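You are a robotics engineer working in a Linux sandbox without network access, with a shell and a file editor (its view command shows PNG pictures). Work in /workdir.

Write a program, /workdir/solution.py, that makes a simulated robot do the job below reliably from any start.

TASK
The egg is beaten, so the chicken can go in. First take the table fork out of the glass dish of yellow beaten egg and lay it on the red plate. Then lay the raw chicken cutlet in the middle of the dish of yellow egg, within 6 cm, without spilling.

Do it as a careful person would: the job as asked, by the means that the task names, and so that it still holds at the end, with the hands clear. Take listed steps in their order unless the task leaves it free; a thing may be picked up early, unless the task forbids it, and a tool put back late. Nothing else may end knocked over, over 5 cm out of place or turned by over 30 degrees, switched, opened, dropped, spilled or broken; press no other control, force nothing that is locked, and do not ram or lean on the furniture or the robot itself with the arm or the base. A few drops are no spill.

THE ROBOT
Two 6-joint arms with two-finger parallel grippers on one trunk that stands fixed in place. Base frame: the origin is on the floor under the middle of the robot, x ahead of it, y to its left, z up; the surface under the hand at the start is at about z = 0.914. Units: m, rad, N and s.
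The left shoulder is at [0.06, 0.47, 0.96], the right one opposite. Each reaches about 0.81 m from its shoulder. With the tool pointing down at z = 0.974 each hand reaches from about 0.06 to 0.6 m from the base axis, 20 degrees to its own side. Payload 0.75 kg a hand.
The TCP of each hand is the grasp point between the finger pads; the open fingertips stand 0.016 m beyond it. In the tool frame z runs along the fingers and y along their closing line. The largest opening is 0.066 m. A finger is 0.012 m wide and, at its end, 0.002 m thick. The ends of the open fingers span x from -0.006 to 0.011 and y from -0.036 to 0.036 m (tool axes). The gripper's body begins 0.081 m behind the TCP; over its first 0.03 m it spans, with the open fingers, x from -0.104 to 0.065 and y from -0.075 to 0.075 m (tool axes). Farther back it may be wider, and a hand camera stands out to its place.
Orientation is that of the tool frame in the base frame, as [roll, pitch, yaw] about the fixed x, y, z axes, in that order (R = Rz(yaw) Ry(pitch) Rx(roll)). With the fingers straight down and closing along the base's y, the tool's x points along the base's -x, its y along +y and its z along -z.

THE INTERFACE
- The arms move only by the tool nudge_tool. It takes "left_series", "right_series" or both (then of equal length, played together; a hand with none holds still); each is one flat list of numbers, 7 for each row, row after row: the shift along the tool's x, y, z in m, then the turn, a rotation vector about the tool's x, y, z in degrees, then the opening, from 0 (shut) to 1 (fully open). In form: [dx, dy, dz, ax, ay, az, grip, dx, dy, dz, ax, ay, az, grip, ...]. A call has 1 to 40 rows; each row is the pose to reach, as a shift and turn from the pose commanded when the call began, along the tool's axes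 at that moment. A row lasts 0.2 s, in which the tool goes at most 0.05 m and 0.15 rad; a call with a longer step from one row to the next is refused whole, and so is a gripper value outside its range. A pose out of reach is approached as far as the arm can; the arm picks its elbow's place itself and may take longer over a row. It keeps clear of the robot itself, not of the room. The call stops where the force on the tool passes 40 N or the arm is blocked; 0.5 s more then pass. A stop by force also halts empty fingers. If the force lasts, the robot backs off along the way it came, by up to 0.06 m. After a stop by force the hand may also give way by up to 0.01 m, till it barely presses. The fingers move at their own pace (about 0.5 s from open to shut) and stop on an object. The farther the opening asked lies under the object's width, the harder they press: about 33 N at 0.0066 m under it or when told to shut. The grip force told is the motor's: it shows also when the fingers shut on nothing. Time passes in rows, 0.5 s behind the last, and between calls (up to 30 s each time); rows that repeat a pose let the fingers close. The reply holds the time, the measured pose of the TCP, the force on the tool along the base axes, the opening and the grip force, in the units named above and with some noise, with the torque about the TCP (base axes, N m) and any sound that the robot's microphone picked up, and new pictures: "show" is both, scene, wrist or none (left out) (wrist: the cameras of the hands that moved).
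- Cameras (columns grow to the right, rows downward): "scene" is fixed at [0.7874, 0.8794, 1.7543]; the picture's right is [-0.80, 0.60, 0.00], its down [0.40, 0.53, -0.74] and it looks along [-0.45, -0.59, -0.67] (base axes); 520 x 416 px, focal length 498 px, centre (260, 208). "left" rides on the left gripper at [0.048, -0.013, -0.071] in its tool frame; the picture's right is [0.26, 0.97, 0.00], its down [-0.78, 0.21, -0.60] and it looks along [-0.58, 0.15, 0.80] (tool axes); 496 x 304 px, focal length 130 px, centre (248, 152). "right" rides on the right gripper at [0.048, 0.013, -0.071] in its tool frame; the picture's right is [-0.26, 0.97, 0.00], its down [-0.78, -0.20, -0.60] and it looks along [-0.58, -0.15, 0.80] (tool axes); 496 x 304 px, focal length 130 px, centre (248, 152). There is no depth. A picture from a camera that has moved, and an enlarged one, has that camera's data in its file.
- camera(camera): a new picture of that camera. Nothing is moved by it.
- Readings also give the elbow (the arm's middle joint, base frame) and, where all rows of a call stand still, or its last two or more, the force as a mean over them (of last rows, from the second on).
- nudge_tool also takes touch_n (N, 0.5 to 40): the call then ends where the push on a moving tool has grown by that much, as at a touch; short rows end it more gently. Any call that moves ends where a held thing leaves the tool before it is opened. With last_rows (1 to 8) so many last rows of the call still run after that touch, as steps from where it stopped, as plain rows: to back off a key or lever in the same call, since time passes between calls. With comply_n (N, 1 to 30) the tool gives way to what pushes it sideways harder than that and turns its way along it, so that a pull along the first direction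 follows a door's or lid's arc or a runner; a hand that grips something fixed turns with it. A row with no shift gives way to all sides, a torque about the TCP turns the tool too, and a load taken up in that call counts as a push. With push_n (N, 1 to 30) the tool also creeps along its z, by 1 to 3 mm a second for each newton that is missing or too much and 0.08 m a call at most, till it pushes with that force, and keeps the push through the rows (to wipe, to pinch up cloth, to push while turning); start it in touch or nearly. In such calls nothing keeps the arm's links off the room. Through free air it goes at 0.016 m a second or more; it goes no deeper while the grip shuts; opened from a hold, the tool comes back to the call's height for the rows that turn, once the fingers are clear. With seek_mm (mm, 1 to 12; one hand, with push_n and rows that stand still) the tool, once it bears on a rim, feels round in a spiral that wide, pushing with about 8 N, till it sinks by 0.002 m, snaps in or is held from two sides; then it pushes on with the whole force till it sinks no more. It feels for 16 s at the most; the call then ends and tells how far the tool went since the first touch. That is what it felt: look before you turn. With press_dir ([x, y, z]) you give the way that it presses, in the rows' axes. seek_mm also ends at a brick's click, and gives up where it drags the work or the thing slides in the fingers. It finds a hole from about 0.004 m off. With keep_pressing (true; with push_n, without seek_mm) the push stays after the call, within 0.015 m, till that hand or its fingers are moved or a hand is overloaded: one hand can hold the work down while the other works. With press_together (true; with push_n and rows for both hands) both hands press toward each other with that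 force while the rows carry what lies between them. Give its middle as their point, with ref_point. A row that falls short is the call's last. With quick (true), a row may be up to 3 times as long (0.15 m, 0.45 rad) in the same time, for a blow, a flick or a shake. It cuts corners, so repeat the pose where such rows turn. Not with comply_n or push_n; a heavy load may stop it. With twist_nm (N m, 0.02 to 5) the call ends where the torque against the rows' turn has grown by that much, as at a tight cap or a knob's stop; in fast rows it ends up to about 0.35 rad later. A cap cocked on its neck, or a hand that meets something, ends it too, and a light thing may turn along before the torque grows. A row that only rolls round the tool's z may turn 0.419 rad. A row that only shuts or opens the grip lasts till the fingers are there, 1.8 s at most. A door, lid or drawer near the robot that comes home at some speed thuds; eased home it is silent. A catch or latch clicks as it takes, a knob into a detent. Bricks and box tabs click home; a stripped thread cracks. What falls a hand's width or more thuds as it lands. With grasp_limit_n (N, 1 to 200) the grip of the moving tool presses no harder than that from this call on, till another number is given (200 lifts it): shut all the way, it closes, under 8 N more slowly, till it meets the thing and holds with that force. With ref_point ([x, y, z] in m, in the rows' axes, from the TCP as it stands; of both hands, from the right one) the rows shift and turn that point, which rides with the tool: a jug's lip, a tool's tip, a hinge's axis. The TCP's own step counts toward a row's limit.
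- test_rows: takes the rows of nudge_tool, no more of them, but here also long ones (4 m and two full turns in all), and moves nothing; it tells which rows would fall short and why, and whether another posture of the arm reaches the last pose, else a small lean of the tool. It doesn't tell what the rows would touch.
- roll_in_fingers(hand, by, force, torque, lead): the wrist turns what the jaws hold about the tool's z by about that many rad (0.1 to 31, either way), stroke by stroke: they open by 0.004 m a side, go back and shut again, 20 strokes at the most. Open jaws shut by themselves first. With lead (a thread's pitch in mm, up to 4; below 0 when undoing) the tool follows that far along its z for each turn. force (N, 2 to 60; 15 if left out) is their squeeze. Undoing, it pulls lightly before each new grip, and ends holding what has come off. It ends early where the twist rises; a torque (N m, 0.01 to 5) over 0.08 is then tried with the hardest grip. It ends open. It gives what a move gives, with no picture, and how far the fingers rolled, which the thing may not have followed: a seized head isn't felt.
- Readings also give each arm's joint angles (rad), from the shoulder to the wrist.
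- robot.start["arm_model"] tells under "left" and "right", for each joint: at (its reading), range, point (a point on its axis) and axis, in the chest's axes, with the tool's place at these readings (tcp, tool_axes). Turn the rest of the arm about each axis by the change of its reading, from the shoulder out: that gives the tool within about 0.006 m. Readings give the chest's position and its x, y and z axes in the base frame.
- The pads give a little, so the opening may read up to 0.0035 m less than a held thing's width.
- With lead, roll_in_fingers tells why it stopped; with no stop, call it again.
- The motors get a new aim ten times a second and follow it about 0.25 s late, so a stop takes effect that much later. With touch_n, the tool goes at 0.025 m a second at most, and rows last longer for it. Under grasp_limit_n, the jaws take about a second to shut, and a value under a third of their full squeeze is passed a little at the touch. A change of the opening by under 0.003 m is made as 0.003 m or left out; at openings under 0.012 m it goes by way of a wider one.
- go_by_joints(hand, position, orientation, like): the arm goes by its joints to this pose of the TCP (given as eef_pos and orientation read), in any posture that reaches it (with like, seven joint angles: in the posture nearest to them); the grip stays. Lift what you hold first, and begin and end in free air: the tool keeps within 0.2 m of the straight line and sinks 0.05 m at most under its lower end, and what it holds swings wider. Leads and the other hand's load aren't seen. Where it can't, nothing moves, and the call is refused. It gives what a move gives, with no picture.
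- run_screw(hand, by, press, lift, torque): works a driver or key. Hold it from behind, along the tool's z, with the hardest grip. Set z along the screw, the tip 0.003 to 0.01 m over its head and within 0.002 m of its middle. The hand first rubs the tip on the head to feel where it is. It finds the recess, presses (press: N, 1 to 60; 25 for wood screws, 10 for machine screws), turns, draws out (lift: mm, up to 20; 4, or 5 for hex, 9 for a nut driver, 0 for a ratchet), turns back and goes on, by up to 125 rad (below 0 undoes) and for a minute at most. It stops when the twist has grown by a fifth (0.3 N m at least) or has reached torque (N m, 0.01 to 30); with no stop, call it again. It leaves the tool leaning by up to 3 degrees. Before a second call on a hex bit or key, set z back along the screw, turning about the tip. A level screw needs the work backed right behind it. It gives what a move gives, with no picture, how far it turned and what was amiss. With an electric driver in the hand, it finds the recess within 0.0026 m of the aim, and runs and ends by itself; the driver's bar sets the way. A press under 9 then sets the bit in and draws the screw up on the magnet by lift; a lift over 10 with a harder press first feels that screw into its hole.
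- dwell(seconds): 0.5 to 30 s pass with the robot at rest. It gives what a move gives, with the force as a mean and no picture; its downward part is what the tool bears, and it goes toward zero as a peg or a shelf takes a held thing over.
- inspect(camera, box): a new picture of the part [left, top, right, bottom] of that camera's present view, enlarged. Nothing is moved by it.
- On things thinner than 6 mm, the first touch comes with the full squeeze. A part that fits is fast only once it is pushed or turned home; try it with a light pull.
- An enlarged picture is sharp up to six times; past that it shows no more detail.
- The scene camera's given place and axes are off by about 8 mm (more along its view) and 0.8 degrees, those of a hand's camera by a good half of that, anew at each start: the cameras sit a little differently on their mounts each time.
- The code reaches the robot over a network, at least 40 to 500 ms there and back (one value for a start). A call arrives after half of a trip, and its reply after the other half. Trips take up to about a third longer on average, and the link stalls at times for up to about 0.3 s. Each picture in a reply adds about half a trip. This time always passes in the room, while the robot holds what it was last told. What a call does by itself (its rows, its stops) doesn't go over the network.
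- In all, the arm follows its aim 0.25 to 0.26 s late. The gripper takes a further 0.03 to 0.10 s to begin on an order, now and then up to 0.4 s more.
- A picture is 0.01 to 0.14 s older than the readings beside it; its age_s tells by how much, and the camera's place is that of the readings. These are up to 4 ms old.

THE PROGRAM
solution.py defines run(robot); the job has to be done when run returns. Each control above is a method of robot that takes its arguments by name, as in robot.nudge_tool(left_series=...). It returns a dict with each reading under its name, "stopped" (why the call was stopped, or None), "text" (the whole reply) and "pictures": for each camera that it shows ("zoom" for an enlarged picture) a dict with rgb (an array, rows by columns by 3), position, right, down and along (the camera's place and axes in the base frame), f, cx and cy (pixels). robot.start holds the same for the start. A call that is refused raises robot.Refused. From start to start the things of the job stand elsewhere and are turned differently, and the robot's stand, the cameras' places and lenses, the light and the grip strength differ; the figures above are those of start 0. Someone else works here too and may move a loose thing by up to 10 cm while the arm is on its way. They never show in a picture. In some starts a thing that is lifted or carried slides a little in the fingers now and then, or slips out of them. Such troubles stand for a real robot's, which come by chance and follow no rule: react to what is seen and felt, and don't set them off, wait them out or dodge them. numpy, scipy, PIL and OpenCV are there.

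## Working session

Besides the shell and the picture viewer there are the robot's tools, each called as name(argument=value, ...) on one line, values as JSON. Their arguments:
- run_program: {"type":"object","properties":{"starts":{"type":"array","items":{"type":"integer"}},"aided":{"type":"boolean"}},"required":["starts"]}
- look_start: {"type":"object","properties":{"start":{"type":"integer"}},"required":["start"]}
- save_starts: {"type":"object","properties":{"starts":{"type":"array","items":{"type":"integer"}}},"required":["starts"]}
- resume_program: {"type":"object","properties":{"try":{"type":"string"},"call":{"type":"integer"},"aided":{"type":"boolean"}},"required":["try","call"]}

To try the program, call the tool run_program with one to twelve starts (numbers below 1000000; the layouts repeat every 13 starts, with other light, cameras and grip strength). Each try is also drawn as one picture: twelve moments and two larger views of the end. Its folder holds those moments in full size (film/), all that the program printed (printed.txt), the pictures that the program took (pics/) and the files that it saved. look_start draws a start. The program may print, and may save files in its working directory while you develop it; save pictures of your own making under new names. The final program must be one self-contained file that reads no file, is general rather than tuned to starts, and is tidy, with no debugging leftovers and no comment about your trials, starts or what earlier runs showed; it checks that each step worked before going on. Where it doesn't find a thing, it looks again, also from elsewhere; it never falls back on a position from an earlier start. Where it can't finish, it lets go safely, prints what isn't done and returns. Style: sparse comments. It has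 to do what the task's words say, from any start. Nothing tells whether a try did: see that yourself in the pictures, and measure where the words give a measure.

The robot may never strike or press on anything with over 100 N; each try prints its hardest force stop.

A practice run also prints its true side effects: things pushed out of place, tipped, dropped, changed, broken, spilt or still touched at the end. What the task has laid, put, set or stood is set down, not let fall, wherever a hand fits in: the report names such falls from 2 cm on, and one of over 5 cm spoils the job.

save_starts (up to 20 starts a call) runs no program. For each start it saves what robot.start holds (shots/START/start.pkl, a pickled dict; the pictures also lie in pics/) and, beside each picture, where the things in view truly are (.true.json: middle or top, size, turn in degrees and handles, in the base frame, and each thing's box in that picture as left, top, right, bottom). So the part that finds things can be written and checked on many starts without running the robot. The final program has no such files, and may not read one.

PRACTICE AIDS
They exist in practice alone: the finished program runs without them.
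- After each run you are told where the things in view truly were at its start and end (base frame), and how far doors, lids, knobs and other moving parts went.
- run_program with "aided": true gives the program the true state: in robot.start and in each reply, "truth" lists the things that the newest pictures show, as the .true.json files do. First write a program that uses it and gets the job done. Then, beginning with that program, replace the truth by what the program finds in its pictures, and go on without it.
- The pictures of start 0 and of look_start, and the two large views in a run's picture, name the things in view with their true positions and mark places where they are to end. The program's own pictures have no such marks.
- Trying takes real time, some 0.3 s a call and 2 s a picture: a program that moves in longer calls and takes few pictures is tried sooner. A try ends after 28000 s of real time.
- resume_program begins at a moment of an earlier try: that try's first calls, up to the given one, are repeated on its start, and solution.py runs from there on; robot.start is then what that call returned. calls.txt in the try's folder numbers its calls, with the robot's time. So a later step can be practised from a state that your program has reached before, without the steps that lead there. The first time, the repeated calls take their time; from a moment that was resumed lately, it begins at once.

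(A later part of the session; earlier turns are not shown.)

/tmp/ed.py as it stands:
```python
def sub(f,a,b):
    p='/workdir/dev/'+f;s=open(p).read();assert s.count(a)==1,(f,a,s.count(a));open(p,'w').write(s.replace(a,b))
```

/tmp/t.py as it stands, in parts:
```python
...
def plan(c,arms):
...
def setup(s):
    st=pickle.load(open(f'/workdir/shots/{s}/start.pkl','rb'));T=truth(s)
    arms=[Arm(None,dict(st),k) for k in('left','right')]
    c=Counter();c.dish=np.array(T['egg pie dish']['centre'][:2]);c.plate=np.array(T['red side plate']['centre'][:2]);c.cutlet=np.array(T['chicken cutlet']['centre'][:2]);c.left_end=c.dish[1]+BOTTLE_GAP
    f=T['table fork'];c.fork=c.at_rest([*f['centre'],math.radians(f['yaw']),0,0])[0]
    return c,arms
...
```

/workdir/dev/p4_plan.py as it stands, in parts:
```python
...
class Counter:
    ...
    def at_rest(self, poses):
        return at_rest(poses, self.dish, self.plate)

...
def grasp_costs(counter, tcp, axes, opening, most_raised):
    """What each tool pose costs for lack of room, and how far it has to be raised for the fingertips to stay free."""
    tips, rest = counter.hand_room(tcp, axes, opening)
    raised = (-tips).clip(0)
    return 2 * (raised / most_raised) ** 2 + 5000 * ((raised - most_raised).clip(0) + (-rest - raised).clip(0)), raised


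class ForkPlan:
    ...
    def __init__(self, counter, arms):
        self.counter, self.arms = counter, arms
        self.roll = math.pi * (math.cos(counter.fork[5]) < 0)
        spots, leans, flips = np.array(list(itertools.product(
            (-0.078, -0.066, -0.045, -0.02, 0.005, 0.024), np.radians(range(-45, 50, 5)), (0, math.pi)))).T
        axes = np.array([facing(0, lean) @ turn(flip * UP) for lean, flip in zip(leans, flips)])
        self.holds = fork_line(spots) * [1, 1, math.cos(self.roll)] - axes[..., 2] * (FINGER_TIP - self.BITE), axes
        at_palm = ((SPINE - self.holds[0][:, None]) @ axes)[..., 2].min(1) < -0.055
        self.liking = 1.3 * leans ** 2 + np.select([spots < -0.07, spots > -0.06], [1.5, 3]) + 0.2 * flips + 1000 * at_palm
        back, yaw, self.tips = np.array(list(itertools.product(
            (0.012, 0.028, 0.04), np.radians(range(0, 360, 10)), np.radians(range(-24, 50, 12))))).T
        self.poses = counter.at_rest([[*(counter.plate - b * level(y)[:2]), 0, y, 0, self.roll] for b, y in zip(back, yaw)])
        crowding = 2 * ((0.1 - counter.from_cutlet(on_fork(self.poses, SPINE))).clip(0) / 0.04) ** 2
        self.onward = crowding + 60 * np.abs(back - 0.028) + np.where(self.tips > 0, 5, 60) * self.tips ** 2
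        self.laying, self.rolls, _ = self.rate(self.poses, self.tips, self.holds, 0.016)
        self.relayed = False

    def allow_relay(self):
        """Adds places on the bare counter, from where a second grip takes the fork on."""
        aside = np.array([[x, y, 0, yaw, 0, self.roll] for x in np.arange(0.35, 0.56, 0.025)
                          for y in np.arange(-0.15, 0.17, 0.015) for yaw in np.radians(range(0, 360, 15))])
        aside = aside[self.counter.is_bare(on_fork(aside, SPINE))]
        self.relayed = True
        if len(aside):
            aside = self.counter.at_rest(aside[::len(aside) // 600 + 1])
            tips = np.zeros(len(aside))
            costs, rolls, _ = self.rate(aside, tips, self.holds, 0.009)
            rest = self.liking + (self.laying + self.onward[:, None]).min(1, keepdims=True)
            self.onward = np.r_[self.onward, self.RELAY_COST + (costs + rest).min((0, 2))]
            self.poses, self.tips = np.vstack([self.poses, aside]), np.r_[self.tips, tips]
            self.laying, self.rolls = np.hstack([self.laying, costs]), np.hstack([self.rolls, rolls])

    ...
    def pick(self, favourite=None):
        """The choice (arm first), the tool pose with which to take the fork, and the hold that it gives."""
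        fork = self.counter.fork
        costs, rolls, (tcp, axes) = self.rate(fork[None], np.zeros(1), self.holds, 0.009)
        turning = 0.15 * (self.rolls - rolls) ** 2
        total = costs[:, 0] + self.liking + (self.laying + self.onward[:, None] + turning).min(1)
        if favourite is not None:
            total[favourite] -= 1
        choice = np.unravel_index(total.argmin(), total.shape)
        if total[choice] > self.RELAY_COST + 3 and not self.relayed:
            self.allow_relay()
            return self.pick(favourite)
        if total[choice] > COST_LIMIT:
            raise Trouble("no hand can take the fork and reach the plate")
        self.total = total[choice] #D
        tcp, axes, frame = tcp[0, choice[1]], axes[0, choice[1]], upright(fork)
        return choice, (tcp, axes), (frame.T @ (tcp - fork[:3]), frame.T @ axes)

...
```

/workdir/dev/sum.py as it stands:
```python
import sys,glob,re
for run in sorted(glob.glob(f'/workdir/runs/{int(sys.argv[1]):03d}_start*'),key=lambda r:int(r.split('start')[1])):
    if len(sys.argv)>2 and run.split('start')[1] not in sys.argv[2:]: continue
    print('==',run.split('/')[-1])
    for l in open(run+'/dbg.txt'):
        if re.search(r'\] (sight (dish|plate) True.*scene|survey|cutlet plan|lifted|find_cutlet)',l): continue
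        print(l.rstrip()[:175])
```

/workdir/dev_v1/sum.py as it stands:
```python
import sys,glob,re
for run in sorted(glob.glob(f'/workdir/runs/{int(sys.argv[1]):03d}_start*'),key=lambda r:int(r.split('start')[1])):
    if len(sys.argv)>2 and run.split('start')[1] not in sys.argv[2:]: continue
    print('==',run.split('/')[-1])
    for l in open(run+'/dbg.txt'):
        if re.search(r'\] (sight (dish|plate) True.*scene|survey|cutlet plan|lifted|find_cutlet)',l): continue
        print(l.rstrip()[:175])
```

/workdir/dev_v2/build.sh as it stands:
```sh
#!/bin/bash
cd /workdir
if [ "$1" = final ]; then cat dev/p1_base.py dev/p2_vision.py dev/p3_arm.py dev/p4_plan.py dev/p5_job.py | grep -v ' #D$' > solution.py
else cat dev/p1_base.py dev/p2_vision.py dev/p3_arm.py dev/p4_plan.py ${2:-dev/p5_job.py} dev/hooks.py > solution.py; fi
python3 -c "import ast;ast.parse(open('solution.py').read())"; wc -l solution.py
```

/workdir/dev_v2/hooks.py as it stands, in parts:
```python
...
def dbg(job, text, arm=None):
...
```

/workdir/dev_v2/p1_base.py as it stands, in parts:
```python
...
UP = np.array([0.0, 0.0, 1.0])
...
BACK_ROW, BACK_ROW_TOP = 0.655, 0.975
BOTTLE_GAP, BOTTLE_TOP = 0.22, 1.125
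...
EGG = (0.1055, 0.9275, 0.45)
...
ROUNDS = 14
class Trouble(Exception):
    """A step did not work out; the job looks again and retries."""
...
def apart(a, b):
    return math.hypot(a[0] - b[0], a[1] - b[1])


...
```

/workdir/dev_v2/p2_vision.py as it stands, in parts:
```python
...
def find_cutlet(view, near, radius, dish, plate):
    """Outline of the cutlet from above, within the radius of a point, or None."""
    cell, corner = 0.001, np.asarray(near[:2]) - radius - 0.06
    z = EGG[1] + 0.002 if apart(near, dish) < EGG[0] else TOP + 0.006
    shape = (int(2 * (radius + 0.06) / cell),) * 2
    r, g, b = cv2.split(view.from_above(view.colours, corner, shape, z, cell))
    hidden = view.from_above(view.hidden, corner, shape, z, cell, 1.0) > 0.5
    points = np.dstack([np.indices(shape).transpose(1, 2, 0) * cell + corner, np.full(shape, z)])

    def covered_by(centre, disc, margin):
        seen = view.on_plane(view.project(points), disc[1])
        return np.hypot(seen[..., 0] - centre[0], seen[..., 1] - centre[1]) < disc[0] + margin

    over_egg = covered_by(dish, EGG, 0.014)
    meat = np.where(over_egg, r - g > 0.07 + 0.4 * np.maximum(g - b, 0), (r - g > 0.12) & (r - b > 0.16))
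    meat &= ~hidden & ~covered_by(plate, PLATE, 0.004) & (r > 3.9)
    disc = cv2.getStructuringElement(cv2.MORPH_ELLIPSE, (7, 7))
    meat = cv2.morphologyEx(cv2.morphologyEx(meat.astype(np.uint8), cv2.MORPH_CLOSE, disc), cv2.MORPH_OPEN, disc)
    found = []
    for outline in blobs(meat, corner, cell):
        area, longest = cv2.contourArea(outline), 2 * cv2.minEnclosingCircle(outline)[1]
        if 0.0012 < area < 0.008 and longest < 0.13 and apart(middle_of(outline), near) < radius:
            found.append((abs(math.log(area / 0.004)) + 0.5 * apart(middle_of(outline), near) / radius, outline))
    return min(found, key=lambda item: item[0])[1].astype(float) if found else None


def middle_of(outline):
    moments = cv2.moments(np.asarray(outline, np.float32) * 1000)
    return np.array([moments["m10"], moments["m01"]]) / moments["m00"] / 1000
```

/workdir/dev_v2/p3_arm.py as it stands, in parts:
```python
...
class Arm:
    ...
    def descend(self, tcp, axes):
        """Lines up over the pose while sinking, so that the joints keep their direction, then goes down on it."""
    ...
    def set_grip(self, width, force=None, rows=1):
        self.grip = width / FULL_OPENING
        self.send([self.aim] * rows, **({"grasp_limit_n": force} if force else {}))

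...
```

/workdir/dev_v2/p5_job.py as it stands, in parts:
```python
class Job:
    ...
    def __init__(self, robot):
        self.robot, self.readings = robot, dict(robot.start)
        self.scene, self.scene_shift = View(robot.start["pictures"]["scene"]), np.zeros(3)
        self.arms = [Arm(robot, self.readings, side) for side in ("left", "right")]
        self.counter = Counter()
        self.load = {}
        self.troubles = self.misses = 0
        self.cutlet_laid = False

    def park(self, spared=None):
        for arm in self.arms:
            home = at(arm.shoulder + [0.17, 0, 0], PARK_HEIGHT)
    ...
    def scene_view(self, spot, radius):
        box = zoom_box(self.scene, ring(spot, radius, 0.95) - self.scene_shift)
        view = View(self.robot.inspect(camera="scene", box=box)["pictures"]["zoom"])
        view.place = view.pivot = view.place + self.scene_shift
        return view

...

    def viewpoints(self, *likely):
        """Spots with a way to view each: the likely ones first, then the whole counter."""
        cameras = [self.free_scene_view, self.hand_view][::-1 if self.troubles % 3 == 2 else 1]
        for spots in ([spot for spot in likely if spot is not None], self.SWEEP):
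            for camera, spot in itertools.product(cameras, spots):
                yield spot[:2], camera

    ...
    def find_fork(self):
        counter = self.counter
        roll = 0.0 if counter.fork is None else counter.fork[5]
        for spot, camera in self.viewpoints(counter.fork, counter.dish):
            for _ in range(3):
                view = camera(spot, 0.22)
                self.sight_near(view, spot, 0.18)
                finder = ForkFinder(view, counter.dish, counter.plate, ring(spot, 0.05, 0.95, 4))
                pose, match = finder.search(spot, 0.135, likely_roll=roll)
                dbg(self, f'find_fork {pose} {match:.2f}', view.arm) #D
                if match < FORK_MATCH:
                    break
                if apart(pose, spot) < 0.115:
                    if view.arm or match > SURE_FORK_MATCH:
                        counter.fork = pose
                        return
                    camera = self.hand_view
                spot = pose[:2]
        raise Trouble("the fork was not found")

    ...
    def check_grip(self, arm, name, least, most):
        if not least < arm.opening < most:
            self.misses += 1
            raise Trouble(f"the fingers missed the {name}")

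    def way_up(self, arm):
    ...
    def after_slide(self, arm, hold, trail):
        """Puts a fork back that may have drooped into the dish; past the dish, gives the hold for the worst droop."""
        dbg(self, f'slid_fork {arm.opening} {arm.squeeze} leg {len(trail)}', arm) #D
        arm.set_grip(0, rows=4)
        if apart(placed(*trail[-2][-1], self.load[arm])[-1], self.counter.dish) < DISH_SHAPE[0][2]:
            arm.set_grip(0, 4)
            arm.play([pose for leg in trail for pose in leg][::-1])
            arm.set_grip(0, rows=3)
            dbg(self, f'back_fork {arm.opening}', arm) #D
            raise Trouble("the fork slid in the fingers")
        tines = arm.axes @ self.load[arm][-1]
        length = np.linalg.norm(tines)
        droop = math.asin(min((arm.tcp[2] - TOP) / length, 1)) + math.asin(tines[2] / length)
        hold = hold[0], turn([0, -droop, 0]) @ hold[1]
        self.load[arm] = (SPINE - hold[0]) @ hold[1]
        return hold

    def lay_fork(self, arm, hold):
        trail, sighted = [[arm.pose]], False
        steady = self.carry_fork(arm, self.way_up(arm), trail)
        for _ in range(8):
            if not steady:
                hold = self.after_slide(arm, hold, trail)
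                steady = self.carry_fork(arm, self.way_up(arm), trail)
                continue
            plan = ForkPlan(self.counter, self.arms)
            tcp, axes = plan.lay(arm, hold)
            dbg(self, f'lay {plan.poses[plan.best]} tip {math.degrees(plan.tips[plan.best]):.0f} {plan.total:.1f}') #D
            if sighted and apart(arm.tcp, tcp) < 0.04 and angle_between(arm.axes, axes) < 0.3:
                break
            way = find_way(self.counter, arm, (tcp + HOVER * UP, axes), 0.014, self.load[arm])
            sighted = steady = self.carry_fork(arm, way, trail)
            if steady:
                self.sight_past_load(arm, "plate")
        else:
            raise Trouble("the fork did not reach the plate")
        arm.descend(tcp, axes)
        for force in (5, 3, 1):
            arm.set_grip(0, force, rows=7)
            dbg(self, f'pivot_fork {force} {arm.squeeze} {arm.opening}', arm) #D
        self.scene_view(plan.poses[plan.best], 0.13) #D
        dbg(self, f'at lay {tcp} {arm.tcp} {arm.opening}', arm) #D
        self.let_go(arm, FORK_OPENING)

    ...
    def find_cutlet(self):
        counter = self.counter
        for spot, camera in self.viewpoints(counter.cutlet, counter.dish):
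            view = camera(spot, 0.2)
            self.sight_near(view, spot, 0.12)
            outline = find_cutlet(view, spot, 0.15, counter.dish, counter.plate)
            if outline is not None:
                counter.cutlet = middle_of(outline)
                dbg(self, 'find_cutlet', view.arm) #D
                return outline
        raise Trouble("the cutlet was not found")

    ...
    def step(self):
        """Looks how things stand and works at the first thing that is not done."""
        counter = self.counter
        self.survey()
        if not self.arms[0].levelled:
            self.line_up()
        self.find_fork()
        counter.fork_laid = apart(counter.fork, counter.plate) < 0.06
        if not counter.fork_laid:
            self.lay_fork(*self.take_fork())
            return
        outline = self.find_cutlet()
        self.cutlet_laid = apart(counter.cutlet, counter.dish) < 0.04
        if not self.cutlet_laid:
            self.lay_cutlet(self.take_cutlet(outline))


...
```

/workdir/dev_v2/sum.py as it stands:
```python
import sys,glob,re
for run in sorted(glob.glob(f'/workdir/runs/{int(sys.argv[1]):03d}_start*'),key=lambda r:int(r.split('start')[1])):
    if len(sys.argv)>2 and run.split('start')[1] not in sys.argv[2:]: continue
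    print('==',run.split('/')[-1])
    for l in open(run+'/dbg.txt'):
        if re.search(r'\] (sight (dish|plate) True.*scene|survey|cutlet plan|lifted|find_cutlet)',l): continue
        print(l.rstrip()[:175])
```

```bash
cd /workdir; export OMP_NUM_THREADS=1 OPENBLAS_NUM_THREADS=1; cat > /tmp/e2.py <<'EOF'
exec(open('/tmp/ed.py').read())
sub('p4_plan.py','return 2 * (raised / most_raised) ** 2 +','return 4 * (raised / most_raised) ** 2 +')
sub('p4_plan.py','self.holds, 0.009)\n            rest','self.holds, 0.0125)\n            rest')
sub('p4_plan.py','np.zeros(1), self.holds, 0.009)','np.zeros(1), self.holds, 0.0125)')
sub('p4_plan.py','np.where(self.tips > 0, 5, 60) * self.tips ** 2','np.where(self.tips > 0, 1.5 + 5 * self.tips ** 2, 60 * self.tips ** 2)')
EOF
python3 /tmp/e2.py; python3 /tmp/t.py; cat > /tmp/t2.py <<'EOF'
exec(open('/tmp/t.py').read().split("if __name__")[0])
rng=np.random.default_rng(1)
for s in (0,2,4,5,6,9,10,11):
    c,arms=setup(s)
    f=c.fork.copy(); f[:2]=c.dish+rng.normal(size=2)*.002; f[3]+=rng.normal()*.2
    c.fork=c.at_rest(f)[0]
    try: print(s,c.fork.round(3),plan(c,arms)[1])
    except Trouble as e: print(s,e)
EOF
python3 /tmp/t2.py
```

```text
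0  | l 7.6 s -0.079 z -1 b 10 f1 st 0.4 roll -0.3 -> [ 0.49 -0.14] yaw 280 off 0.028 tip 36 lean 44 st 1.2 cut 0.11 1.5s
1  | l 1.1 s -0.068 z -1 b 25 f0 st 0.0 roll 1.6 -> [0.49 0.04] yaw 290 off 0.040 tip 0 lean 21 st 0.0 cut 0.13 1.0s
2  | l 3.1 s -0.067 z -1 b 20 f1 st 0.0 roll 0.0 -> [0.49 0.01] yaw 280 off 0.040 tip 0 lean 16 st 0.7 cut 0.12 1.5s
3  | l 4.1 s -0.078 z -1 b 5 f0 st 0.0 roll 0.6 -> [ 0.5  -0.03] yaw 300 off 0.028 tip 12 lean 15 st 0.9 cut 0.11 1.4s
4  | l 2.6 s -0.069 z -2 b 45 f0 st 0.0 roll -1.1 -> [ 0.5  -0.12] yaw 310 off 0.040 tip 0 lean 41 st 0.7 cut 0.09 1.1s
5  | l 7.8 s -0.078 z -1 b 0 f0 st 1.4 roll 2.8 -> [ 0.52 -0.05] yaw 280 off 0.028 tip 36 lean 34 st 0.7 cut 0.10 1.1s
6  | l 2.3 s -0.069 z -1 b 40 f0 st 0.2 roll 0.2 -> [ 0.47 -0.06] yaw 280 off 0.040 tip 0 lean 36 st 0.3 cut 0.10 1.4s
7  | l 1.6 s -0.068 z -1 b 25 f0 st 0.0 roll -1.7 -> [0.51 0.02] yaw 310 off 0.040 tip 0 lean 21 st 0.2 cut 0.11 1.2s
9  | l 3.6 s -0.069 z -2 b 45 f0 st 0.0 roll -2.1 -> [ 0.48 -0.13] yaw 290 off 0.040 tip 0 lean 41 st 0.8 cut 0.09 1.1s
10  | l 5.9 s -0.079 z -1 b 15 f0 st 0.9 roll 2.3 -> [ 0.54 -0.05] yaw 300 off 0.028 tip 24 lean 37 st 0.3 cut 0.09 1.4s
11  | l 8.4 s -0.078 z -1 b -5 f0 st 0.5 roll 2.4 -> [ 0.49 -0.14] yaw 290 off 0.028 tip 48 lean 41 st 0.8 cut 0.10 1.1s
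12  | l 2.2 s -0.068 z -1 b 25 f0 st 0.0 roll 2.0 -> [ 0.5  -0.03] yaw 290 off 0.040 tip 0 lean 21 st 0.9 cut 0.11 1.1s
0 [0.368 0.267 0.927 2.946 0.    0.   ]  | l 11.3 s -0.078 z 8 b -5 f1 st 0.0 roll -0.3 -> [ 0.48 -0.14] yaw 290 off 0.028 tip 48 lean 41 st 1.1 cut 0.09 1.5s
2 [0.35  0.349 0.927 2.637 0.    0.   ]  | l 5.3 s -0.067 z 9 b 20 f1 st 0.0 roll 0.1 -> [0.49 0.  ] yaw 280 off 0.028 tip 0 lean 18 st 0.9 cut 0.12 1.5s
4 [ 0.377  0.214  0.927 -0.102  0.     0.   ]  | l 11.4 s -0.078 z 8 b -5 f1 st 0.0 roll 2.5 -> [ 0.51 -0.13] yaw 320 off 0.028 tip 48 lean 41 st 1.4 cut 0.10 1.2s
5 [0.445 0.301 0.927 3.164 0.    0.   ]  | l 9.6 s -0.078 z 8 b 0 f1 st 0.1 roll -0.4 -> [ 0.52 -0.06] yaw 280 off 0.012 tip 36 lean 36 st 0.9 cut 0.10 1.2s
6 [ 0.4    0.326  0.927 -0.445  0.     0.   ]  | l 9.6 s -0.077 z 9 b -15 f0 st 0.0 roll 0.0 -> [ 0.47 -0.07] yaw 280 off 0.028 tip 48 lean 31 st 0.6 cut 0.10 1.6s
9 [0.393 0.206 0.927 0.779 0.    0.   ]  | l 12.0 s -0.077 z 9 b -10 f0 st 0.0 roll -1.5 -> [ 0.48 -0.14] yaw 300 off 0.040 tip 48 lean 34 st 2.2 cut 0.07 1.6s
10 [ 0.436  0.322  0.927 -2.442  0.     0.   ]  | l 8.8 s -0.078 z 8 b 0 f1 st 0.0 roll -0.9 -> [ 0.55 -0.05] yaw 290 off 0.028 tip 36 lean 34 st 0.9 cut 0.11 1.1s
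11 [ 0.405  0.22   0.927 -2.818  0.     0.   ]  | l 14.5 s -0.078 z 8 b -5 f1 st 0.0 roll -0.9 -> [ 0.48 -0.14] yaw 320 off 0.028 tip 48 lean 41 st 1.1 cut 0.06 1.1s
```

```bash
cd /workdir; export OMP_NUM_THREADS=1 OPENBLAS_NUM_THREADS=1; cat > /tmp/e3.py <<'EOF'
exec(open('/tmp/ed.py').read())
# cutlet colour and place test
sub('p2_vision.py','''        if 0.0012 < area < 0.008 and longest < 0.13 and apart(middle_of(outline), near) < radius:
            found.append((abs(math.log(area / 0.004)) + 0.5 * apart(middle_of(outline), near) / radius, outline))
''','''        if not 0.0012 < area < 0.008 or longest > 0.13:
            continue
        middle = middle_of(outline)
        core = np.linalg.norm(points[..., :2] - middle, axis=-1) < 0.015
        orange = np.median((g - b)[core]) > 0.19 and not over_egg[core].any()
        if apart(middle, near) < radius and middle[0] < BACK_ROW and middle[1] < dish[1] + BOTTLE_GAP and not orange:
            found.append((abs(math.log(area / 0.004)) + 0.5 * apart(middle, near) / radius, outline))
''')
sub('p5_job.py','''    def viewpoints(self, *likely):
        """Spots with a way to view each: the likely ones first, then the whole counter."""
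        cameras = [self.free_scene_view, self.hand_view][::-1 if self.troubles % 3 == 2 else 1]
''','''    def viewpoints(self, *likely, hand_first=False):
        """Spots with a way to view each: the likely ones first, then the whole counter."""
        cameras = [self.free_scene_view, self.hand_view][::-1 if hand_first else 1]
''')
sub('p5_job.py','''        for spot, camera in self.viewpoints(counter.fork, counter.dish):
''','''        in_dish = counter.fork is not None and apart(counter.fork, counter.dish) < EGG[0]
        for spot, camera in self.viewpoints(counter.fork, counter.dish, hand_first=in_dish != (self.troubles % 3 == 2)):
''')
sub('p5_job.py','self.viewpoints(counter.cutlet, counter.dish):','self.viewpoints(counter.cutlet, counter.dish, hand_first=self.troubles % 3 == 2):')
sub('p5_job.py','''        """Puts a fork back that may have drooped into the dish; past the dish, gives the hold for the worst droop."""''',
'''        """Gives the new hold. Over the dish the fork is set back and gripped anew; past it, it may have drooped."""''')
sub('p5_job.py','''            arm.set_grip(0, rows=3)
            dbg(self, f'back_fork {arm.opening}', arm) #D
            raise Trouble("the fork slid in the fingers")
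''','''            del trail[1:]
            arm.set_grip(0, 200, rows=4)
            dbg(self, f'back_fork {arm.opening}', arm) #D
            self.check_grip(arm, "fork", 0.004, 0.027)
            return hold
''')
sub('p5_job.py','''        trail, sighted = [[arm.pose]], False
''','''        trail, sighted = [[(arm.tcp + 0.004 * UP, arm.axes)]], False
''')
# re-lay what fell
sub('p5_job.py','''        self.cutlet_laid = False

''','''        self.cutlet_laid = False
        self.not_set_down = set()

''')
sub('p5_job.py','''            raise Trouble(f"the fingers missed the {name}")
''','''            raise Trouble(f"the {name} is not between the fingers")
        self.not_set_down.add(name)
''')
sub('p5_job.py','''        arm.descend(tcp, axes)
        for force in''','''        arm.descend(tcp, axes)
        self.check_grip(arm, "fork", 0.002, 0.027)
        self.not_set_down.discard("fork")
        for force in''')
sub('p5_job.py','''        arm.descend(tcp, axes)
        self.scene_view(spot, 0.13) #D
''','''        arm.descend(tcp, axes)
        self.check_grip(arm, "cutlet", 0.006, 0.06)
        self.not_set_down.discard("cutlet")
        self.scene_view(spot, 0.13) #D
''')
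sub('p5_job.py','''        counter.fork_laid = apart(counter.fork, counter.plate) < 0.06
''','''        if self.troubles > ROUNDS / 2:
            self.not_set_down.clear()
        counter.fork_laid = apart(counter.fork, counter.plate) < 0.06 and "fork" not in self.not_set_down
''')
sub('p5_job.py','''apart(counter.cutlet, counter.dish) < 0.04
''','''apart(counter.cutlet, counter.dish) < 0.04 and "cutlet" not in self.not_set_down
''')
EOF
python3 /tmp/e3.py; dev/build.sh; cat dev/bench.py | head -50
```

```text
1302 solution.py
exec(open('/workdir/dev/lib.py').read())
from multiprocessing import Pool
cv2.setNumThreads(1)
def mkview(b):
    v=View(dict(rgb=b['rgb'],position=b['place'],right=b['axes'][:,0],down=b['axes'][:,1],along=b['axes'][:,2],f=b['f'],cx=b['middle'][0]+.5,cy=b['middle'][1]+.5));v.hidden=b['hidden'].astype(np.float32);return v
def true_pose(f):
    t=math.radians(f['tilt']);up=t>1.57
    return np.array([*f['centre'],math.radians(f['yaw']),(t-math.pi) if up else t,math.pi*up])
def align(b,v):
    # put the view in the true frame with the disc nearest to the fork
    tp=true_pose(b['fork'])
    for c,col,disc in sorted([(b['dish'],v.yellow,EGG),(b['plate'],v.red,PLATE)],key=lambda t:apart(t[0],tp)):
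        v.pivot=v.place if b['tcp'] is None else b['tcp']
        sl=np.array([.001,.001,.01] if b['tcp'] is None else [.02,.02,.002])
        fit=fit_disc(v,col,c,disc,sl)
        if fit is None:
            r=spot_disc(v,col,disc);fit=None if r is None else fit_disc(v,col,r,disc,sl)
        if fit is not None:
            v.place=v.place+at(c-fit[0],0);return True
    return False
def draw(v,pose,im,col):
    x=np.linspace(-.101,.1,40)
    for side in(-1,1): dots(im,v.project(on_fork(pose,fork_line(x,side))),col)
def one(b):
    v=mkview(b);ok=align(b,v);tp=true_pose(b['fork']);t0=time.time()
    vis=v.sees(on_fork(tp,fork_line(np.linspace(-.1,.1,11)))).mean()
    if b['kind']=='sight_fork' and vis>.3:
        F=ForkFinder(v,b['dish'],b['plate'],on_fork(tp,fork_line(np.linspace(-.1,.1,9))));pose,m=F.search(tp+[.004,-.005,0,0,0,0],0.03,tp[3]+np.arange(-0.3,0.3,0.04))
    else:
        c=v.on_plane([v.rgb.shape[1]/2,v.rgb.shape[0]/2],.95)
        if vis>.5 and apart(c,tp)>.12: c=tp[:3]+[.03,.04,0]
        F=ForkFinder(v,b['dish'],b['plate'],ring(c,.05,.95,4));pose,m=F.search(c,0.135)
    e=(on_fork(pose,fork_line([-.08,.06]))-on_fork(tp,fork_line([-.08,.06])))*1000
    good=np.abs(e).max()<15
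    im=v.rgb.copy();draw(v,pose,im,(0,255,0) if good else (255,0,255));cv2.putText(im,f"{b['id']} {m:.2f}",(3,14),0,.5,(0,255,0),1)
    return f"{b['id']:10} {b['cam']:5} {b['kind'][:5]} al{int(ok)} vis {vis:.1f} m {m:.2f} {'OK ' if good else 'BAD'} roll {pose[5]:.1f}/{tp[5]:.1f} z {tp[2]:.3f} up {max([x for p,x in F.fits if p[5]>1.5]+[0]):.2f} at-true {F.refine(tp)[1]:.2f} "+(f"e {e[0].round()} {e[1].round()}" if good else '')+f" {time.time()-t0:.1f}s",im
SKIP='10:3:28 10:3:29 10:3:34 10:3:35 10:3:63 10:3:71 10:3:73 10:3:76 10:3:78 10:3:83 10:3:88 10:3:93 10:4:26 10:1:73 10:1:75 10:1:77 10:1:98 10:1:156'.split()
if __name__=='__main__':
    B=[b for f in sorted(glob.glob('/workdir/bench/*.pkl')) for b in pickle.load(open(f,'rb'))]
    if len(sys.argv)>1: B=[b for b in B if any(b['id']==a or (a.endswith(':') and b['id'].startswith(a)) for a in sys.argv[1:])]
    else: B=[b for b in B if b['id'] not in SKIP]
    with Pool(2) as p: R=p.map(one,B,1)
    for t,_ in R: print(t)
    pickle.dump({b['id']:r[1] for b,r in zip(B,R)},open('/tmp/bench_ims.pkl','wb'))
    if len(B)<=12: cv2.imwrite('/workdir/view/a.png',grid([r[1] for r in R],3))
```

run_program(starts=[21,15,22,25,13,24], aided=true)

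```text
start 21: the program ran to its end; ended at 121 s after 73 calls; force stops 0; side effects: none; picture: runs/021_start21/film.png
truly, at the start (base frame, m): table fork middle [0.523, 0.397, 0.963], turned -142.0 degrees; red side plate middle [0.542, -0.052, 0.928], turned -2.0 degrees; chicken cutlet middle [0.357, 0.05, 0.921]; egg pie dish middle [0.43, 0.379, 0.94], turned -109.0 degrees; nozzle cap middle [0.336, 0.652, 1.096], turned -80.0 degrees; nozzle cap middle [0.395, 0.66, 1.041], turned -80.0 degrees; oil squeeze bottle middle [0.336, 0.652, 1.0], turned -80.0 degrees; vinegar squeeze bottle middle [0.395, 0.66, 0.972], turned -80.0 degrees; cayenne jar lid middle [0.559, 0.616, 1.014], turned -38.0 degrees; lid middle [0.354, 0.726, 1.109], turned -90.0 degrees
truly, at the end (base frame, m): table fork middle [0.514, -0.015, 0.943], turned -56.0 degrees; red side plate middle [0.542, -0.052, 0.928], turned -2.0 degrees; chicken cutlet middle [0.429, 0.384, 0.926]; egg pie dish middle [0.43, 0.379, 0.94], turned -109.0 degrees; nozzle cap middle [0.336, 0.652, 1.096], turned -80.0 degrees; oil squeeze bottle middle [0.336, 0.652, 1.0], turned -80.0 degrees; nozzle cap middle [0.395, 0.66, 1.041], turned -80.0 degrees; lid middle [0.354, 0.726, 1.109], turned -90.0 degrees; vinegar squeeze bottle middle [0.395, 0.66, 0.972], turned -80.0 degrees; olive oil bottle middle [0.354, 0.726, 1.015], turned -90.0 degrees; cayenne jar lid middle [0.559, 0.616, 1.014], turned -38.0 degrees; cayenne pepper jar middle [0.559, 0.616, 0.966], turned -38.0 degrees
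truly, parts that move: utensil unit top drawer slides from 0 (shut) to 460 (open) mm: 0 at the start, 0 to 0 on the way, 0 at the end

start 15: the program ran to its end; ended at 139 s after 71 calls; force stops 0; side effects: none; picture: runs/021_start15/film.png
truly, at the start (base frame, m): table fork middle [0.399, 0.265, 0.963], turned 146.0 degrees; red side plate middle [0.496, -0.026, 0.928], turned -143.0 degrees; chicken cutlet middle [0.357, 0.05, 0.921]; egg pie dish middle [0.353, 0.347, 0.94], turned -180.0 degrees; nozzle cap middle [0.336, 0.652, 1.096], turned -80.0 degrees; nozzle cap middle [0.395, 0.66, 1.041], turned -80.0 degrees; oil squeeze bottle middle [0.336, 0.652, 1.0], turned -80.0 degrees; vinegar squeeze bottle middle [0.395, 0.66, 0.972], turned -80.0 degrees; lid middle [0.354, 0.726, 1.109], turned -90.0 degrees
truly, at the end (base frame, m): table fork middle [0.483, 0.023, 0.944], turned -77.0 degrees; red side plate middle [0.496, -0.026, 0.928], turned -143.0 degrees; chicken cutlet middle [0.347, 0.332, 0.926]; egg pie dish middle [0.362, 0.35, 0.94], turned 180.0 degrees; nozzle cap middle [0.336, 0.652, 1.096], turned -80.0 degrees; oil squeeze bottle middle [0.336, 0.652, 1.0], turned -80.0 degrees; nozzle cap middle [0.395, 0.66, 1.041], turned -80.0 degrees; lid middle [0.354, 0.726, 1.109], turned -90.0 degrees; vinegar squeeze bottle middle [0.395, 0.66, 0.972], turned -80.0 degrees; olive oil bottle middle [0.354, 0.726, 1.015], turned -90.0 degrees

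start 22: the program ran to its end; ended at 141 s after 71 calls; force stops 0; side effects: none; picture: runs/021_start22/film.png
truly, at the start (base frame, m): table fork middle [0.304, 0.172, 0.963], turned 48.0 degrees; red side plate middle [0.496, -0.171, 0.928], turned 93.0 degrees; chicken cutlet middle [0.357, -0.05, 0.921]; egg pie dish middle [0.392, 0.206, 0.94], turned 82.0 degrees; nozzle cap middle [0.336, 0.552, 1.096], turned -80.0 degrees
truly, at the end (base frame, m): table fork middle [0.477, -0.128, 0.943], turned -73.0 degrees; red side plate middle [0.496, -0.171, 0.928], turned 93.0 degrees; chicken cutlet middle [0.392, 0.207, 0.926]; egg pie dish middle [0.392, 0.206, 0.94], turned 82.0 degrees; nozzle cap middle [0.336, 0.552, 1.096], turned -80.0 degrees; lid middle [0.354, 0.626, 1.109], turned -90.0 degrees; oil squeeze bottle middle [0.336, 0.552, 1.0], turned -80.0 degrees; nozzle cap middle [0.395, 0.56, 1.041], turned -80.0 degrees; olive oil bottle middle [0.354, 0.626, 1.015], turned -90.0 degrees; vinegar squeeze bottle middle [0.395, 0.56, 0.972], turned -80.0 degrees; cayenne jar lid middle [0.559, 0.516, 1.014], turned -38.0 degrees; cayenne pepper jar middle [0.559, 0.516, 0.966], turned -38.0 degrees
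truly, parts that move: dish cupboard left door turns from 0 (shut) to 105 (open) degrees: 0 at the start, 0 to 0 on the way, 0 at the end; utensil unit top drawer slides from 0 (shut) to 460 (open) mm: 0 at the start, 0 to 0 on the way, 0 at the end

start 25: the program ran to its end; ended at 120 s after 70 calls; force stops 0; side effects: none; picture: runs/021_start25/film.png
truly, at the start (base frame, m): table fork middle [0.496, 0.433, 0.963], turned -107.0 degrees; red side plate middle [0.514, -0.068, 0.928], turned -36.0 degrees; chicken cutlet middle [0.357, 0.05, 0.921]; egg pie dish middle [0.43, 0.365, 0.94], turned -73.0 degrees; nozzle cap middle [0.336, 0.652, 1.096], turned -80.0 degrees; nozzle cap middle [0.395, 0.66, 1.041], turned -80.0 degrees; oil squeeze bottle middle [0.336, 0.652, 1.0], turned -80.0 degrees; vinegar squeeze bottle middle [0.395, 0.66, 0.972], turned -80.0 degrees; lid middle [0.354, 0.726, 1.109], turned -90.0 degrees; cayenne jar lid middle [0.559, 0.616, 1.014], turned -38.0 degrees
truly, at the end (base frame, m): table fork middle [0.492, -0.027, 0.944], turned -62.0 degrees; red side plate middle [0.514, -0.068, 0.928], turned -36.0 degrees; chicken cutlet middle [0.431, 0.362, 0.927]; egg pie dish middle [0.43, 0.365, 0.94], turned -73.0 degrees; nozzle cap middle [0.336, 0.652, 1.096], turned -80.0 degrees; oil squeeze bottle middle [0.336, 0.652, 1.0], turned -80.0 degrees; nozzle cap middle [0.395, 0.66, 1.041], turned -80.0 degrees; lid middle [0.354, 0.726, 1.109], turned -90.0 degrees; vinegar squeeze bottle middle [0.395, 0.66, 0.972], turned -80.0 degrees; olive oil bottle middle [0.354, 0.726, 1.015], turned -90.0 degrees; cayenne jar lid middle [0.559, 0.616, 1.014], turned -38.0 degrees; cayenne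 pepper jar middle [0.559, 0.616, 0.966], turned -38.0 degrees
truly, parts that move: utensil unit top drawer slides from 0 (shut) to 460 (open) mm: 0 at the start, 0 to 0 on the way, 0 at the end

start 13: the program ran to its end; ended at 209 s after 99 calls; force stops 0; side effects: none; picture: runs/021_start13/film.png
truly, at the start (base frame, m): table fork middle [0.438, 0.202, 0.963], turned 165.0 degrees; red side plate middle [0.49, -0.17, 0.928], turned -107.0 degrees; chicken cutlet middle [0.357, -0.05, 0.921]; egg pie dish middle [0.367, 0.265, 0.94], turned -161.0 degrees; lid middle [0.354, 0.626, 1.109], turned -90.0 degrees; olive oil bottle middle [0.354, 0.626, 1.015], turned -90.0 degrees; nozzle cap middle [0.336, 0.552, 1.096], turned -80.0 degrees; nozzle cap middle [0.395, 0.56, 1.041], turned -80.0 degrees; oil squeeze bottle middle [0.336, 0.552, 1.0], turned -80.0 degrees; vinegar squeeze bottle middle [0.395, 0.56, 0.972], turned -80.0 degrees; cayenne jar lid middle [0.559, 0.516, 1.014], turned -38.0 degrees; cayenne pepper jar middle [0.559, 0.516, 0.966], turned -38.0 degrees
truly, at the end (base frame, m): table fork middle [0.479, -0.144, 0.948], turned -72.0 degrees; red side plate middle [0.49, -0.17, 0.928], turned -107.0 degrees; chicken cutlet middle [0.365, 0.269, 0.927]; egg pie dish middle [0.369, 0.265, 0.94], turned -161.0 degrees; nozzle cap middle [0.336, 0.552, 1.096], turned -80.0 degrees; lid middle [0.354, 0.626, 1.109], turned -90.0 degrees; oil squeeze bottle middle [0.336, 0.552, 1.0], turned -80.0 degrees; nozzle cap middle [0.395, 0.56, 1.041], turned -80.0 degrees; olive oil bottle middle [0.354, 0.626, 1.015], turned -90.0 degrees; vinegar squeeze bottle middle [0.395, 0.56, 0.972], turned -80.0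 degrees; cayenne jar lid middle [0.559, 0.516, 1.014], turned -38.0 degrees; cayenne pepper jar middle [0.559, 0.516, 0.966], turned -38.0 degrees
truly, parts that move: dish cupboard left door turns from 0 (shut) to 105 (open) degrees: 0 at the start, 0 to 0 on the way, 0 at the end
Looking again: the left arm was stopped: stopped in row 7 (left hand): the held thing left the tool; the commanded pose is now the measured one

start 24: the program ran to its end; ended at 182 s after 83 calls; force stops 0; side effects: none; picture: runs/021_start24/film.png
truly, at the start (base frame, m): table fork middle [0.495, 0.185, 0.963], turned -173.0 degrees; red side plate middle [0.503, -0.162, 0.928], turned 12.0 degrees; chicken cutlet middle [0.357, -0.05, 0.921]; egg pie dish middle [0.406, 0.217, 0.94], turned -139.0 degrees; lid middle [0.354, 0.626, 1.109], turned -90.0 degrees; olive oil bottle middle [0.354, 0.626, 1.015], turned -90.0 degrees; nozzle cap middle [0.336, 0.552, 1.096], turned -80.0 degrees; nozzle cap middle [0.395, 0.56, 1.041], turned -80.0 degrees; oil squeeze bottle middle [0.336, 0.552, 1.0], turned -80.0 degrees; vinegar squeeze bottle middle [0.395, 0.56, 0.972], turned -80.0 degrees; cayenne jar lid middle [0.559, 0.516, 1.014], turned -38.0 degrees; cayenne pepper jar middle [0.559, 0.516, 0.966], turned -38.0 degrees
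truly, at the end (base frame, m): table fork middle [0.485, -0.129, 0.935], turned -71.0 degrees; red side plate middle [0.503, -0.162, 0.928], turned 11.0 degrees; chicken cutlet middle [0.408, 0.22, 0.926]; egg pie dish middle [0.406, 0.217, 0.94], turned -139.0 degrees; nozzle cap middle [0.336, 0.552, 1.096], turned -80.0 degrees; lid middle [0.354, 0.626, 1.109], turned -90.0 degrees; oil squeeze bottle middle [0.336, 0.552, 1.0], turned -80.0 degrees; nozzle cap middle [0.395, 0.56, 1.041], turned -80.0 degrees; olive oil bottle middle [0.354, 0.626, 1.015], turned -90.0 degrees; vinegar squeeze bottle middle [0.395, 0.56, 0.972], turned -80.0 degrees; cayenne jar lid middle [0.559, 0.516, 1.014], turned -38.0 degrees; cayenne pepper jar middle [0.559, 0.516, 0.966], turned -38.0 degrees
truly, parts that move: dish cupboard left door turns from 0 (shut) to 105 (open) degrees: 0 at the start, 0 to 0 on the way, 0 at the end
```

```bash
cd /workdir; python3 dev/sum.py 21 15 13 24 | cut -c1-190; python3 dev/ev.py 21 21
```

```text
== 021_start13
[6 14s] sight dish True dish_err [-1. -4.] left tilt [ 1.7 -1.8] mm 0.90
[9 19s] find_fork [0.4436 0.1994 0.9642 2.9404 0.388  0.0283] 0.46 | fork [0.438, 0.202, 0.963] 2.880 21
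[9 19s] plan 0 7.5 hold [-0.0787  0.     -0.0007] beta 10 flip 0
[11 31s] sight dish False dish_err [-1. -4.] left tilt [ 1.7 -1.8] mm 0.90
[11 31s] sight_fork [0.4397 0.2003 0.9636 2.9038 0.4131 0.1503] 0.62 seen 1.00 | fork [0.438, 0.202, 0.963] 2.880 21
[11 31s] plan 0 6.5 hold [-0.0787 -0.     -0.0007] beta 10 flip 0
[15 38s] at grasp [0.51   0.1832 0.9945] [0.5105 0.1848 0.9845] | fork [0.438, 0.202, 0.963] 2.880 21 F [19.3, -12.9, 2.2]
[16 40s] shut 0.0121 | fork [0.438, 0.203, 0.963] 2.897 21
[19 44s] lay [ 0.4961 -0.141   0.9477  5.0615  0.0314  0.    ] tip 36 5.0
[41 84s] sight plate True plate_err [3. 3.] left tilt [ 2.  -1.4] mm 0.90
[41 84s] lay [ 0.4833 -0.1411  0.9477  5.0615  0.0314  0.    ] tip 36 4.1
[44 91s] pivot_fork 5 5.9 0.0126 | fork [0.475, -0.132, 0.988] -1.239 31
[45 93s] pivot_fork 3 4.0 0.013 | fork [0.479, -0.145, 0.949] -1.257 5
[46 95s] pivot_fork 1 3.3 0.013 | fork [0.479, -0.145, 0.949] -1.257 4
[47 95s] at lay [ 0.4564 -0.0672  0.956 ] [ 0.4568 -0.0653  0.9474] 0.013 | fork [0.479, -0.145, 0.949] -1.257 4 F [-7.0, 7.4, 1.8]
[54 106s] find_fork [ 0.4916 -0.1444  0.9477  5.042   0.0303 -0.0583] 0.33 | fork [0.479, -0.144, 0.948] -1.257 1
[56 114s] sight plate True plate_err [ 6. -1.] right tilt [ 3.1 -1.4] mm 0.90
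[56 114s] find_fork [ 0.4843 -0.1415  0.9466  5.0732  0.0265  0.0972] 0.55 | fork [0.479, -0.144, 0.948] -1.257 1
[60 126s] sight_cutlet cutlet_err [-1. -0.]
[64 130s] at cutlet [ 0.3471 -0.0429  0.9316] [ 0.3469 -0.0422  0.9313] | fork [0.479, -0.144, 0.948] -1.257 1 F [3.1, -4.6, 15.4]
  [67] l 20 [0.3468, 0.0519, 1.02] [2.0, -2.5, 2.7] 0.0 0.3 stopped in row 7 (left hand): the held thing left the tool; the commanded pose is now the measured one
[67 139s] TROUBLE the left arm was stopped: stopped in row 7 (left hand): the held thing left the tool; the commanded pose is now the measured one
[74 149s] find_fork [ 0.4917 -0.144   0.9479  5.0405  0.0336 -0.0563] 0.35 | fork [0.479, -0.144, 0.948] -1.257 1
[77 160s] sight_cutlet cutlet_err [-3. -5.]
[80 164s] at cutlet [ 0.2907 -0.0424  0.9316] [ 0.2887 -0.0437  0.9375] | fork [0.479, -0.144, 0.948] -1.257 1 F [-1.0, 1.8, 5.6]
[84 177s] sight dish True dish_err [ 2. -1.] left tilt [ 2.5 -1. ] mm 0.90
[88 183s] at egg [0.3685 0.269  0.9422] [0.3684 0.267  0.9412] 0.0206 | fork [0.479, -0.144, 0.948] -1.257 1 F [2.3, 0.0, 5.7]
[95 194s] find_fork [ 0.4916 -0.1445  0.9479  5.0426  0.0295 -0.0678] 0.32 | fork [0.479, -0.144, 0.948] -1.257 1
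[97 202s] sight plate True plate_err [ 6. -0.] right tilt [ 3.2 -1.3] mm 0.90
[97 202s] find_fork [ 0.4843 -0.1405  0.9458  5.0647  0.026   0.1008] 0.55 | fork [0.479, -0.144, 0.948] -1.257 1
== 021_start15
[6 9s] sight dish True dish_err [ -4. -16.] left tilt [ 5.5 -0.1] mm 0.81
[9 14s] find_fork [0.3989 0.2479 0.9661 2.5734 0.3669 0.134 ] 0.73 | fork [0.399, 0.265, 0.963] 2.548 21
[9 14s] plan 0 3.2 hold [-0.0674 -0.     -0.0007] beta 20 flip 1
[11 22s] sight dish False dish_err [ -4. -16.] left tilt [ 5.5 -0.1] mm 0.81
[11 22s] sight_fork [ 0.4001  0.26    0.9625  2.4784  0.3608 -0.0472] 0.41 seen 0.56 | fork [0.399, 0.265, 0.963] 2.548 21
[11 22s] plan 0 2.3 hold [-0.0674  0.     -0.0007] beta 20 flip 1
[15 29s] at grasp [0.45   0.221  0.9857] [0.4509 0.2223 0.986 ] | fork [0.399, 0.265, 0.963] 2.548 21 F [14.1, -9.1, 3.5]
[16 31s] shut 0.0116 | fork [0.4, 0.266, 0.962] 2.548 21
[19 35s] lay [0.4867 0.001  0.9449 4.8869 0.0667 0.    ] tip 0 2.5
[36 69s] sight plate True plate_err [-8. -2.] left tilt [ 8.5 -0.9] mm 0.81
[36 69s] lay [0.4806 0.0113 0.9449 4.8869 0.0667 0.    ] tip 0 1.3
[39 76s] pivot_fork 5 4.5 0.0116 | fork [0.483, 0.017, 0.95] -1.361 0
[40 78s] pivot_fork 3 4.5 0.0116 | fork [0.483, 0.017, 0.95] -1.361 1
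[41 80s] pivot_fork 1 3.1 0.0116 | fork [0.483, 0.019, 0.954] -1.361 7
[42 80s] at lay [0.4689 0.0775 0.9545] [0.4688 0.0786 0.9517] 0.0116 | fork [0.483, 0.019, 0.954] -1.361 7 F [4.5, -4.2, 5.7]
[49 93s] find_fork [ 0.4805  0.0109  0.944   4.9423  0.1488 -0.0244] 0.57 | fork [0.483, 0.023, 0.944] -1.344 9
[52 102s] sight_cutlet cutlet_err [ -1. -12.]
[55 106s] at cutlet [0.3496 0.043  0.9316] [0.3503 0.043  0.9406] | fork [0.483, 0.023, 0.944] -1.344 9 F [2.3, -3.6, 19.4]
[59 118s] sight dish False dish_err [ -4. -16.] left tilt [ 8.5 -0.9] mm 0.81
[63 124s] at egg [0.3472 0.3338 0.9409] [0.3474 0.3341 0.9443] 0.0256 | fork [0.483, 0.023, 0.944] -1.344 9 F [-0.4, 4.8, 14.9]
[70 134s] find_fork [ 0.4801  0.0111  0.9434  4.9419  0.1499 -0.0222] 0.56 | fork [0.483, 0.023, 0.944] -1.344 9
== 021_start24
[6 14s] sight dish True dish_err [ 2. -4.] left tilt [0.2 1.1] mm 0.90
[9 19s] find_fork [0.4966 0.1775 0.9618 3.2466 0.3617 0.0442] 0.53 | fork [0.495, 0.185, 0.963] -3.019 21
[9 19s] plan 0 8.5 hold [-0.0777  0.     -0.0007] beta -5 flip 0
[12 32s] sight dish False dish_err [ 2. -4.] left tilt [0.2 1.1] mm 0.90
[12 32s] sight_fork [0.4934 0.1822 0.9623 3.25   0.3814 0.1431] 0.73 seen 1.00 | fork [0.495, 0.185, 0.963] -3.019 21
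[12 32s] plan 0 7.4 hold [-0.0777 -0.     -0.0007] beta -5 flip 0
[15 38s] at grasp [0.5653 0.1901 0.9906] [0.5657 0.1906 0.9798] | fork [0.495, 0.185, 0.963] -3.019 21 F [21.7, -14.5, 3.7]
[16 40s] shut 0.0109 | fork [0.494, 0.185, 0.963] -3.002 21
[19 44s] lay [ 0.4918 -0.1385  0.9477  5.0615  0.0314  0.    ] tip 48 6.5
[39 83s] sight plate True plate_err [-3. -3.] left tilt [1.2 2.1] mm 0.90
[39 83s] lay [ 0.4909 -0.1386  0.9477  5.0615  0.0314  0.    ] tip 48 5.9
[43 91s] pivot_fork 5 8.3 0.0114 | fork [0.481, -0.105, 1.007] -1.239 46
[44 94s] pivot_fork 3 5.4 0.0019 | fork [0.487, -0.131, 0.948] -1.222 91
[45 96s] pivot_fork 1 3.2 0.0021 | fork [0.487, -0.131, 0.948] -1.222 92
[46 96s] at lay [ 0.4643 -0.0656  0.9567] [ 0.4651 -0.0638  0.9529] 0.0021 | fork [0.487, -0.131, 0.948] -1.222 92 F [8.6, -11.0, -1.7]
[53 108s] find_fork [ 0.4794 -0.1361  0.9357  5.0584  0.0533  3.1044] 0.28 | fork [0.485, -0.129, 0.935] -1.239 176
[55 115s] sight plate True plate_err [ 6. -5.] right tilt [ 2.1 -1. ] mm 0.90
[55 115s] find_fork [ 0.4919 -0.1319  0.9368  5.0417  0.0646  3.204 ] 0.66 | fork [0.485, -0.129, 0.935] -1.239 176
[59 128s] sight_cutlet cutlet_err [ -2. -10.]
[63 132s] at cutlet [ 0.3454 -0.0525  0.9316] [ 0.3456 -0.051   0.9358] | fork [0.485, -0.129, 0.935] -1.239 176 F [2.8, -5.1, 16.6]
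[67 144s] sight dish True dish_err [-2. -1.] left tilt [0.9 2.3] mm 0.90
[72 150s] at egg [0.4017 0.2211 0.9422] [0.4024 0.2241 0.9416] 0.0262 | fork [0.485, -0.129, 0.935] -1.239 176 F [2.9, -1.1, 7.1]
[79 166s] find_fork [ 0.4806 -0.1362  0.9366  5.0656  0.0412  3.0948] 0.27 | fork [0.485, -0.129, 0.935] -1.239 176
[81 174s] sight plate True plate_err [ 5. -5.] right tilt [ 2.1 -0.9] mm 0.90
[81 174s] find_fork [ 0.4926 -0.1313  0.9351  5.0432  0.0757  3.2145] 0.69 | fork [0.485, -0.129, 0.935] -1.239 176
021_start13 0.0s o12.1 F30 r78 a4; 22.6s o12.1 F30 r76 a9; end51|
021_start15 0.0s o11.6 F24 r70 a15; 11.3s o11.6 F24 r66 a19; 16.1s o11.6 F23 r64 a25; 20.7s o11.6 F24 r64 a31; end45|
021_start21 0.0s o10.9 F26 r66 a16; 20.4s o10.9 F26 r67 a21; end41|
021_start22 0.0s o11.2 F33 r70 a44; 26.0s o11.2 F34 r65 a41; end35|
021_start24 0.0s o10.9 F33 r74 a-14; 41.6s o10.6 F33 r71 a-9; end51|
021_start25 0.0s o12.7 F33 r65 a24; end32|
```

```bash
cd /workdir; python3 - <<'EOF'
import pickle,numpy as np
L=pickle.load(open('runs/021_start13/log.pkl','rb'))
for x in L:
    n,name,a,d=x
    if 63<=n<=70 and name!='dbg':
        t=d.get('truth'); t=t if isinstance(t,list) or t is None else t['things']
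        c=[o for o in (t or []) if 'cutlet' in o['name']]
        print(n,name,{k:(len(v)//7 if 'series' in k else v) for k,v in a.items()},d.get('time_s'),d.get('left_eef_pos'),d.get('left_orientation'),d.get('left_opening'),d.get('left_grasp_force'),c and {k:c[0][k] for k in c[0] if k in('centre','yaw','tilt','size')})
EOF
cat runs/021_start13/calls.txt | sed -n 62,72p | cut -c1-200; ls runs/021_start13 runs/021_start13/film
```

```text
63 nudge_tool {'show': 'none', 'left_series': 5} 130.4 [0.3469, -0.0422, 0.9313] [-3.102, 0.438, 2.285] 0.066 0.0 {'centre': [0.357, -0.05, 0.921]}
64 inspect {'camera': 'left', 'box': [143, 45, 360, 178]} None None None None None {'centre': [0.357, -0.05, 0.921]}
65 nudge_tool {'show': 'none', 'left_series': 8, 'grasp_limit_n': 6} 133.8 [0.3472, -0.0424, 0.9313] [-3.101, 0.447, 2.287] 0.0593 4.4 {'centre': [0.357, -0.05, 0.921]}
66 nudge_tool {'show': 'none', 'left_series': 9} 136.5 [0.3454, -0.0441, 1.0052] [-3.108, 0.438, 2.272] 0.0314 1.4 {'centre': [0.347, -0.045, 0.969]}
67 nudge_tool {'show': 'none', 'left_series': 20} 139.2 [0.3468, 0.0519, 1.02] [-3.114, 0.436, 2.269] 0.0 0.3 {'centre': [0.288, -0.042, 0.922]}
68 nudge_tool {'show': 'none', 'left_series': 1} 140.3 [0.3469, 0.0518, 1.02] [-3.114, 0.436, 2.269] 0.0159 0.0 {'centre': [0.288, -0.042, 0.922]}
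69 nudge_tool {'show': 'none', 'left_series': 1} 141.4 [0.3469, 0.0516, 1.0199] [-3.114, 0.438, 2.269] 0.046 0.0 {'centre': [0.288, -0.042, 0.922]}
70 nudge_tool {'show': 'none', 'left_series': 1} 142.5 [0.3465, 0.0526, 1.0197] [-3.117, 0.433, 2.267] 0.066 0.0 {'centre': [0.288, -0.042, 0.922]}
62 128.7 s nudge_tool
63 130.4 s nudge_tool
64 130.7 s inspect
65 133.8 s nudge_tool
66 136.5 s nudge_tool
67 139.2 s nudge_tool
68 140.3 s nudge_tool
69 141.4 s nudge_tool
70 142.5 s nudge_tool
71 144.2 s nudge_tool
72 149.2 s nudge_tool
runs/021_start13:
calls.txt
dbg.txt
film
film.png
log.pkl
pics
printed.txt
solution.py

runs/021_start13/film:
00_0s.png
01_15s.png
02_44s.png
03_55s.png
04_68s.png
05_84s.png
06_97s.png
07_121s.png
08_137s.png
09_154s.png
10_187s.png
11_209s.png
```

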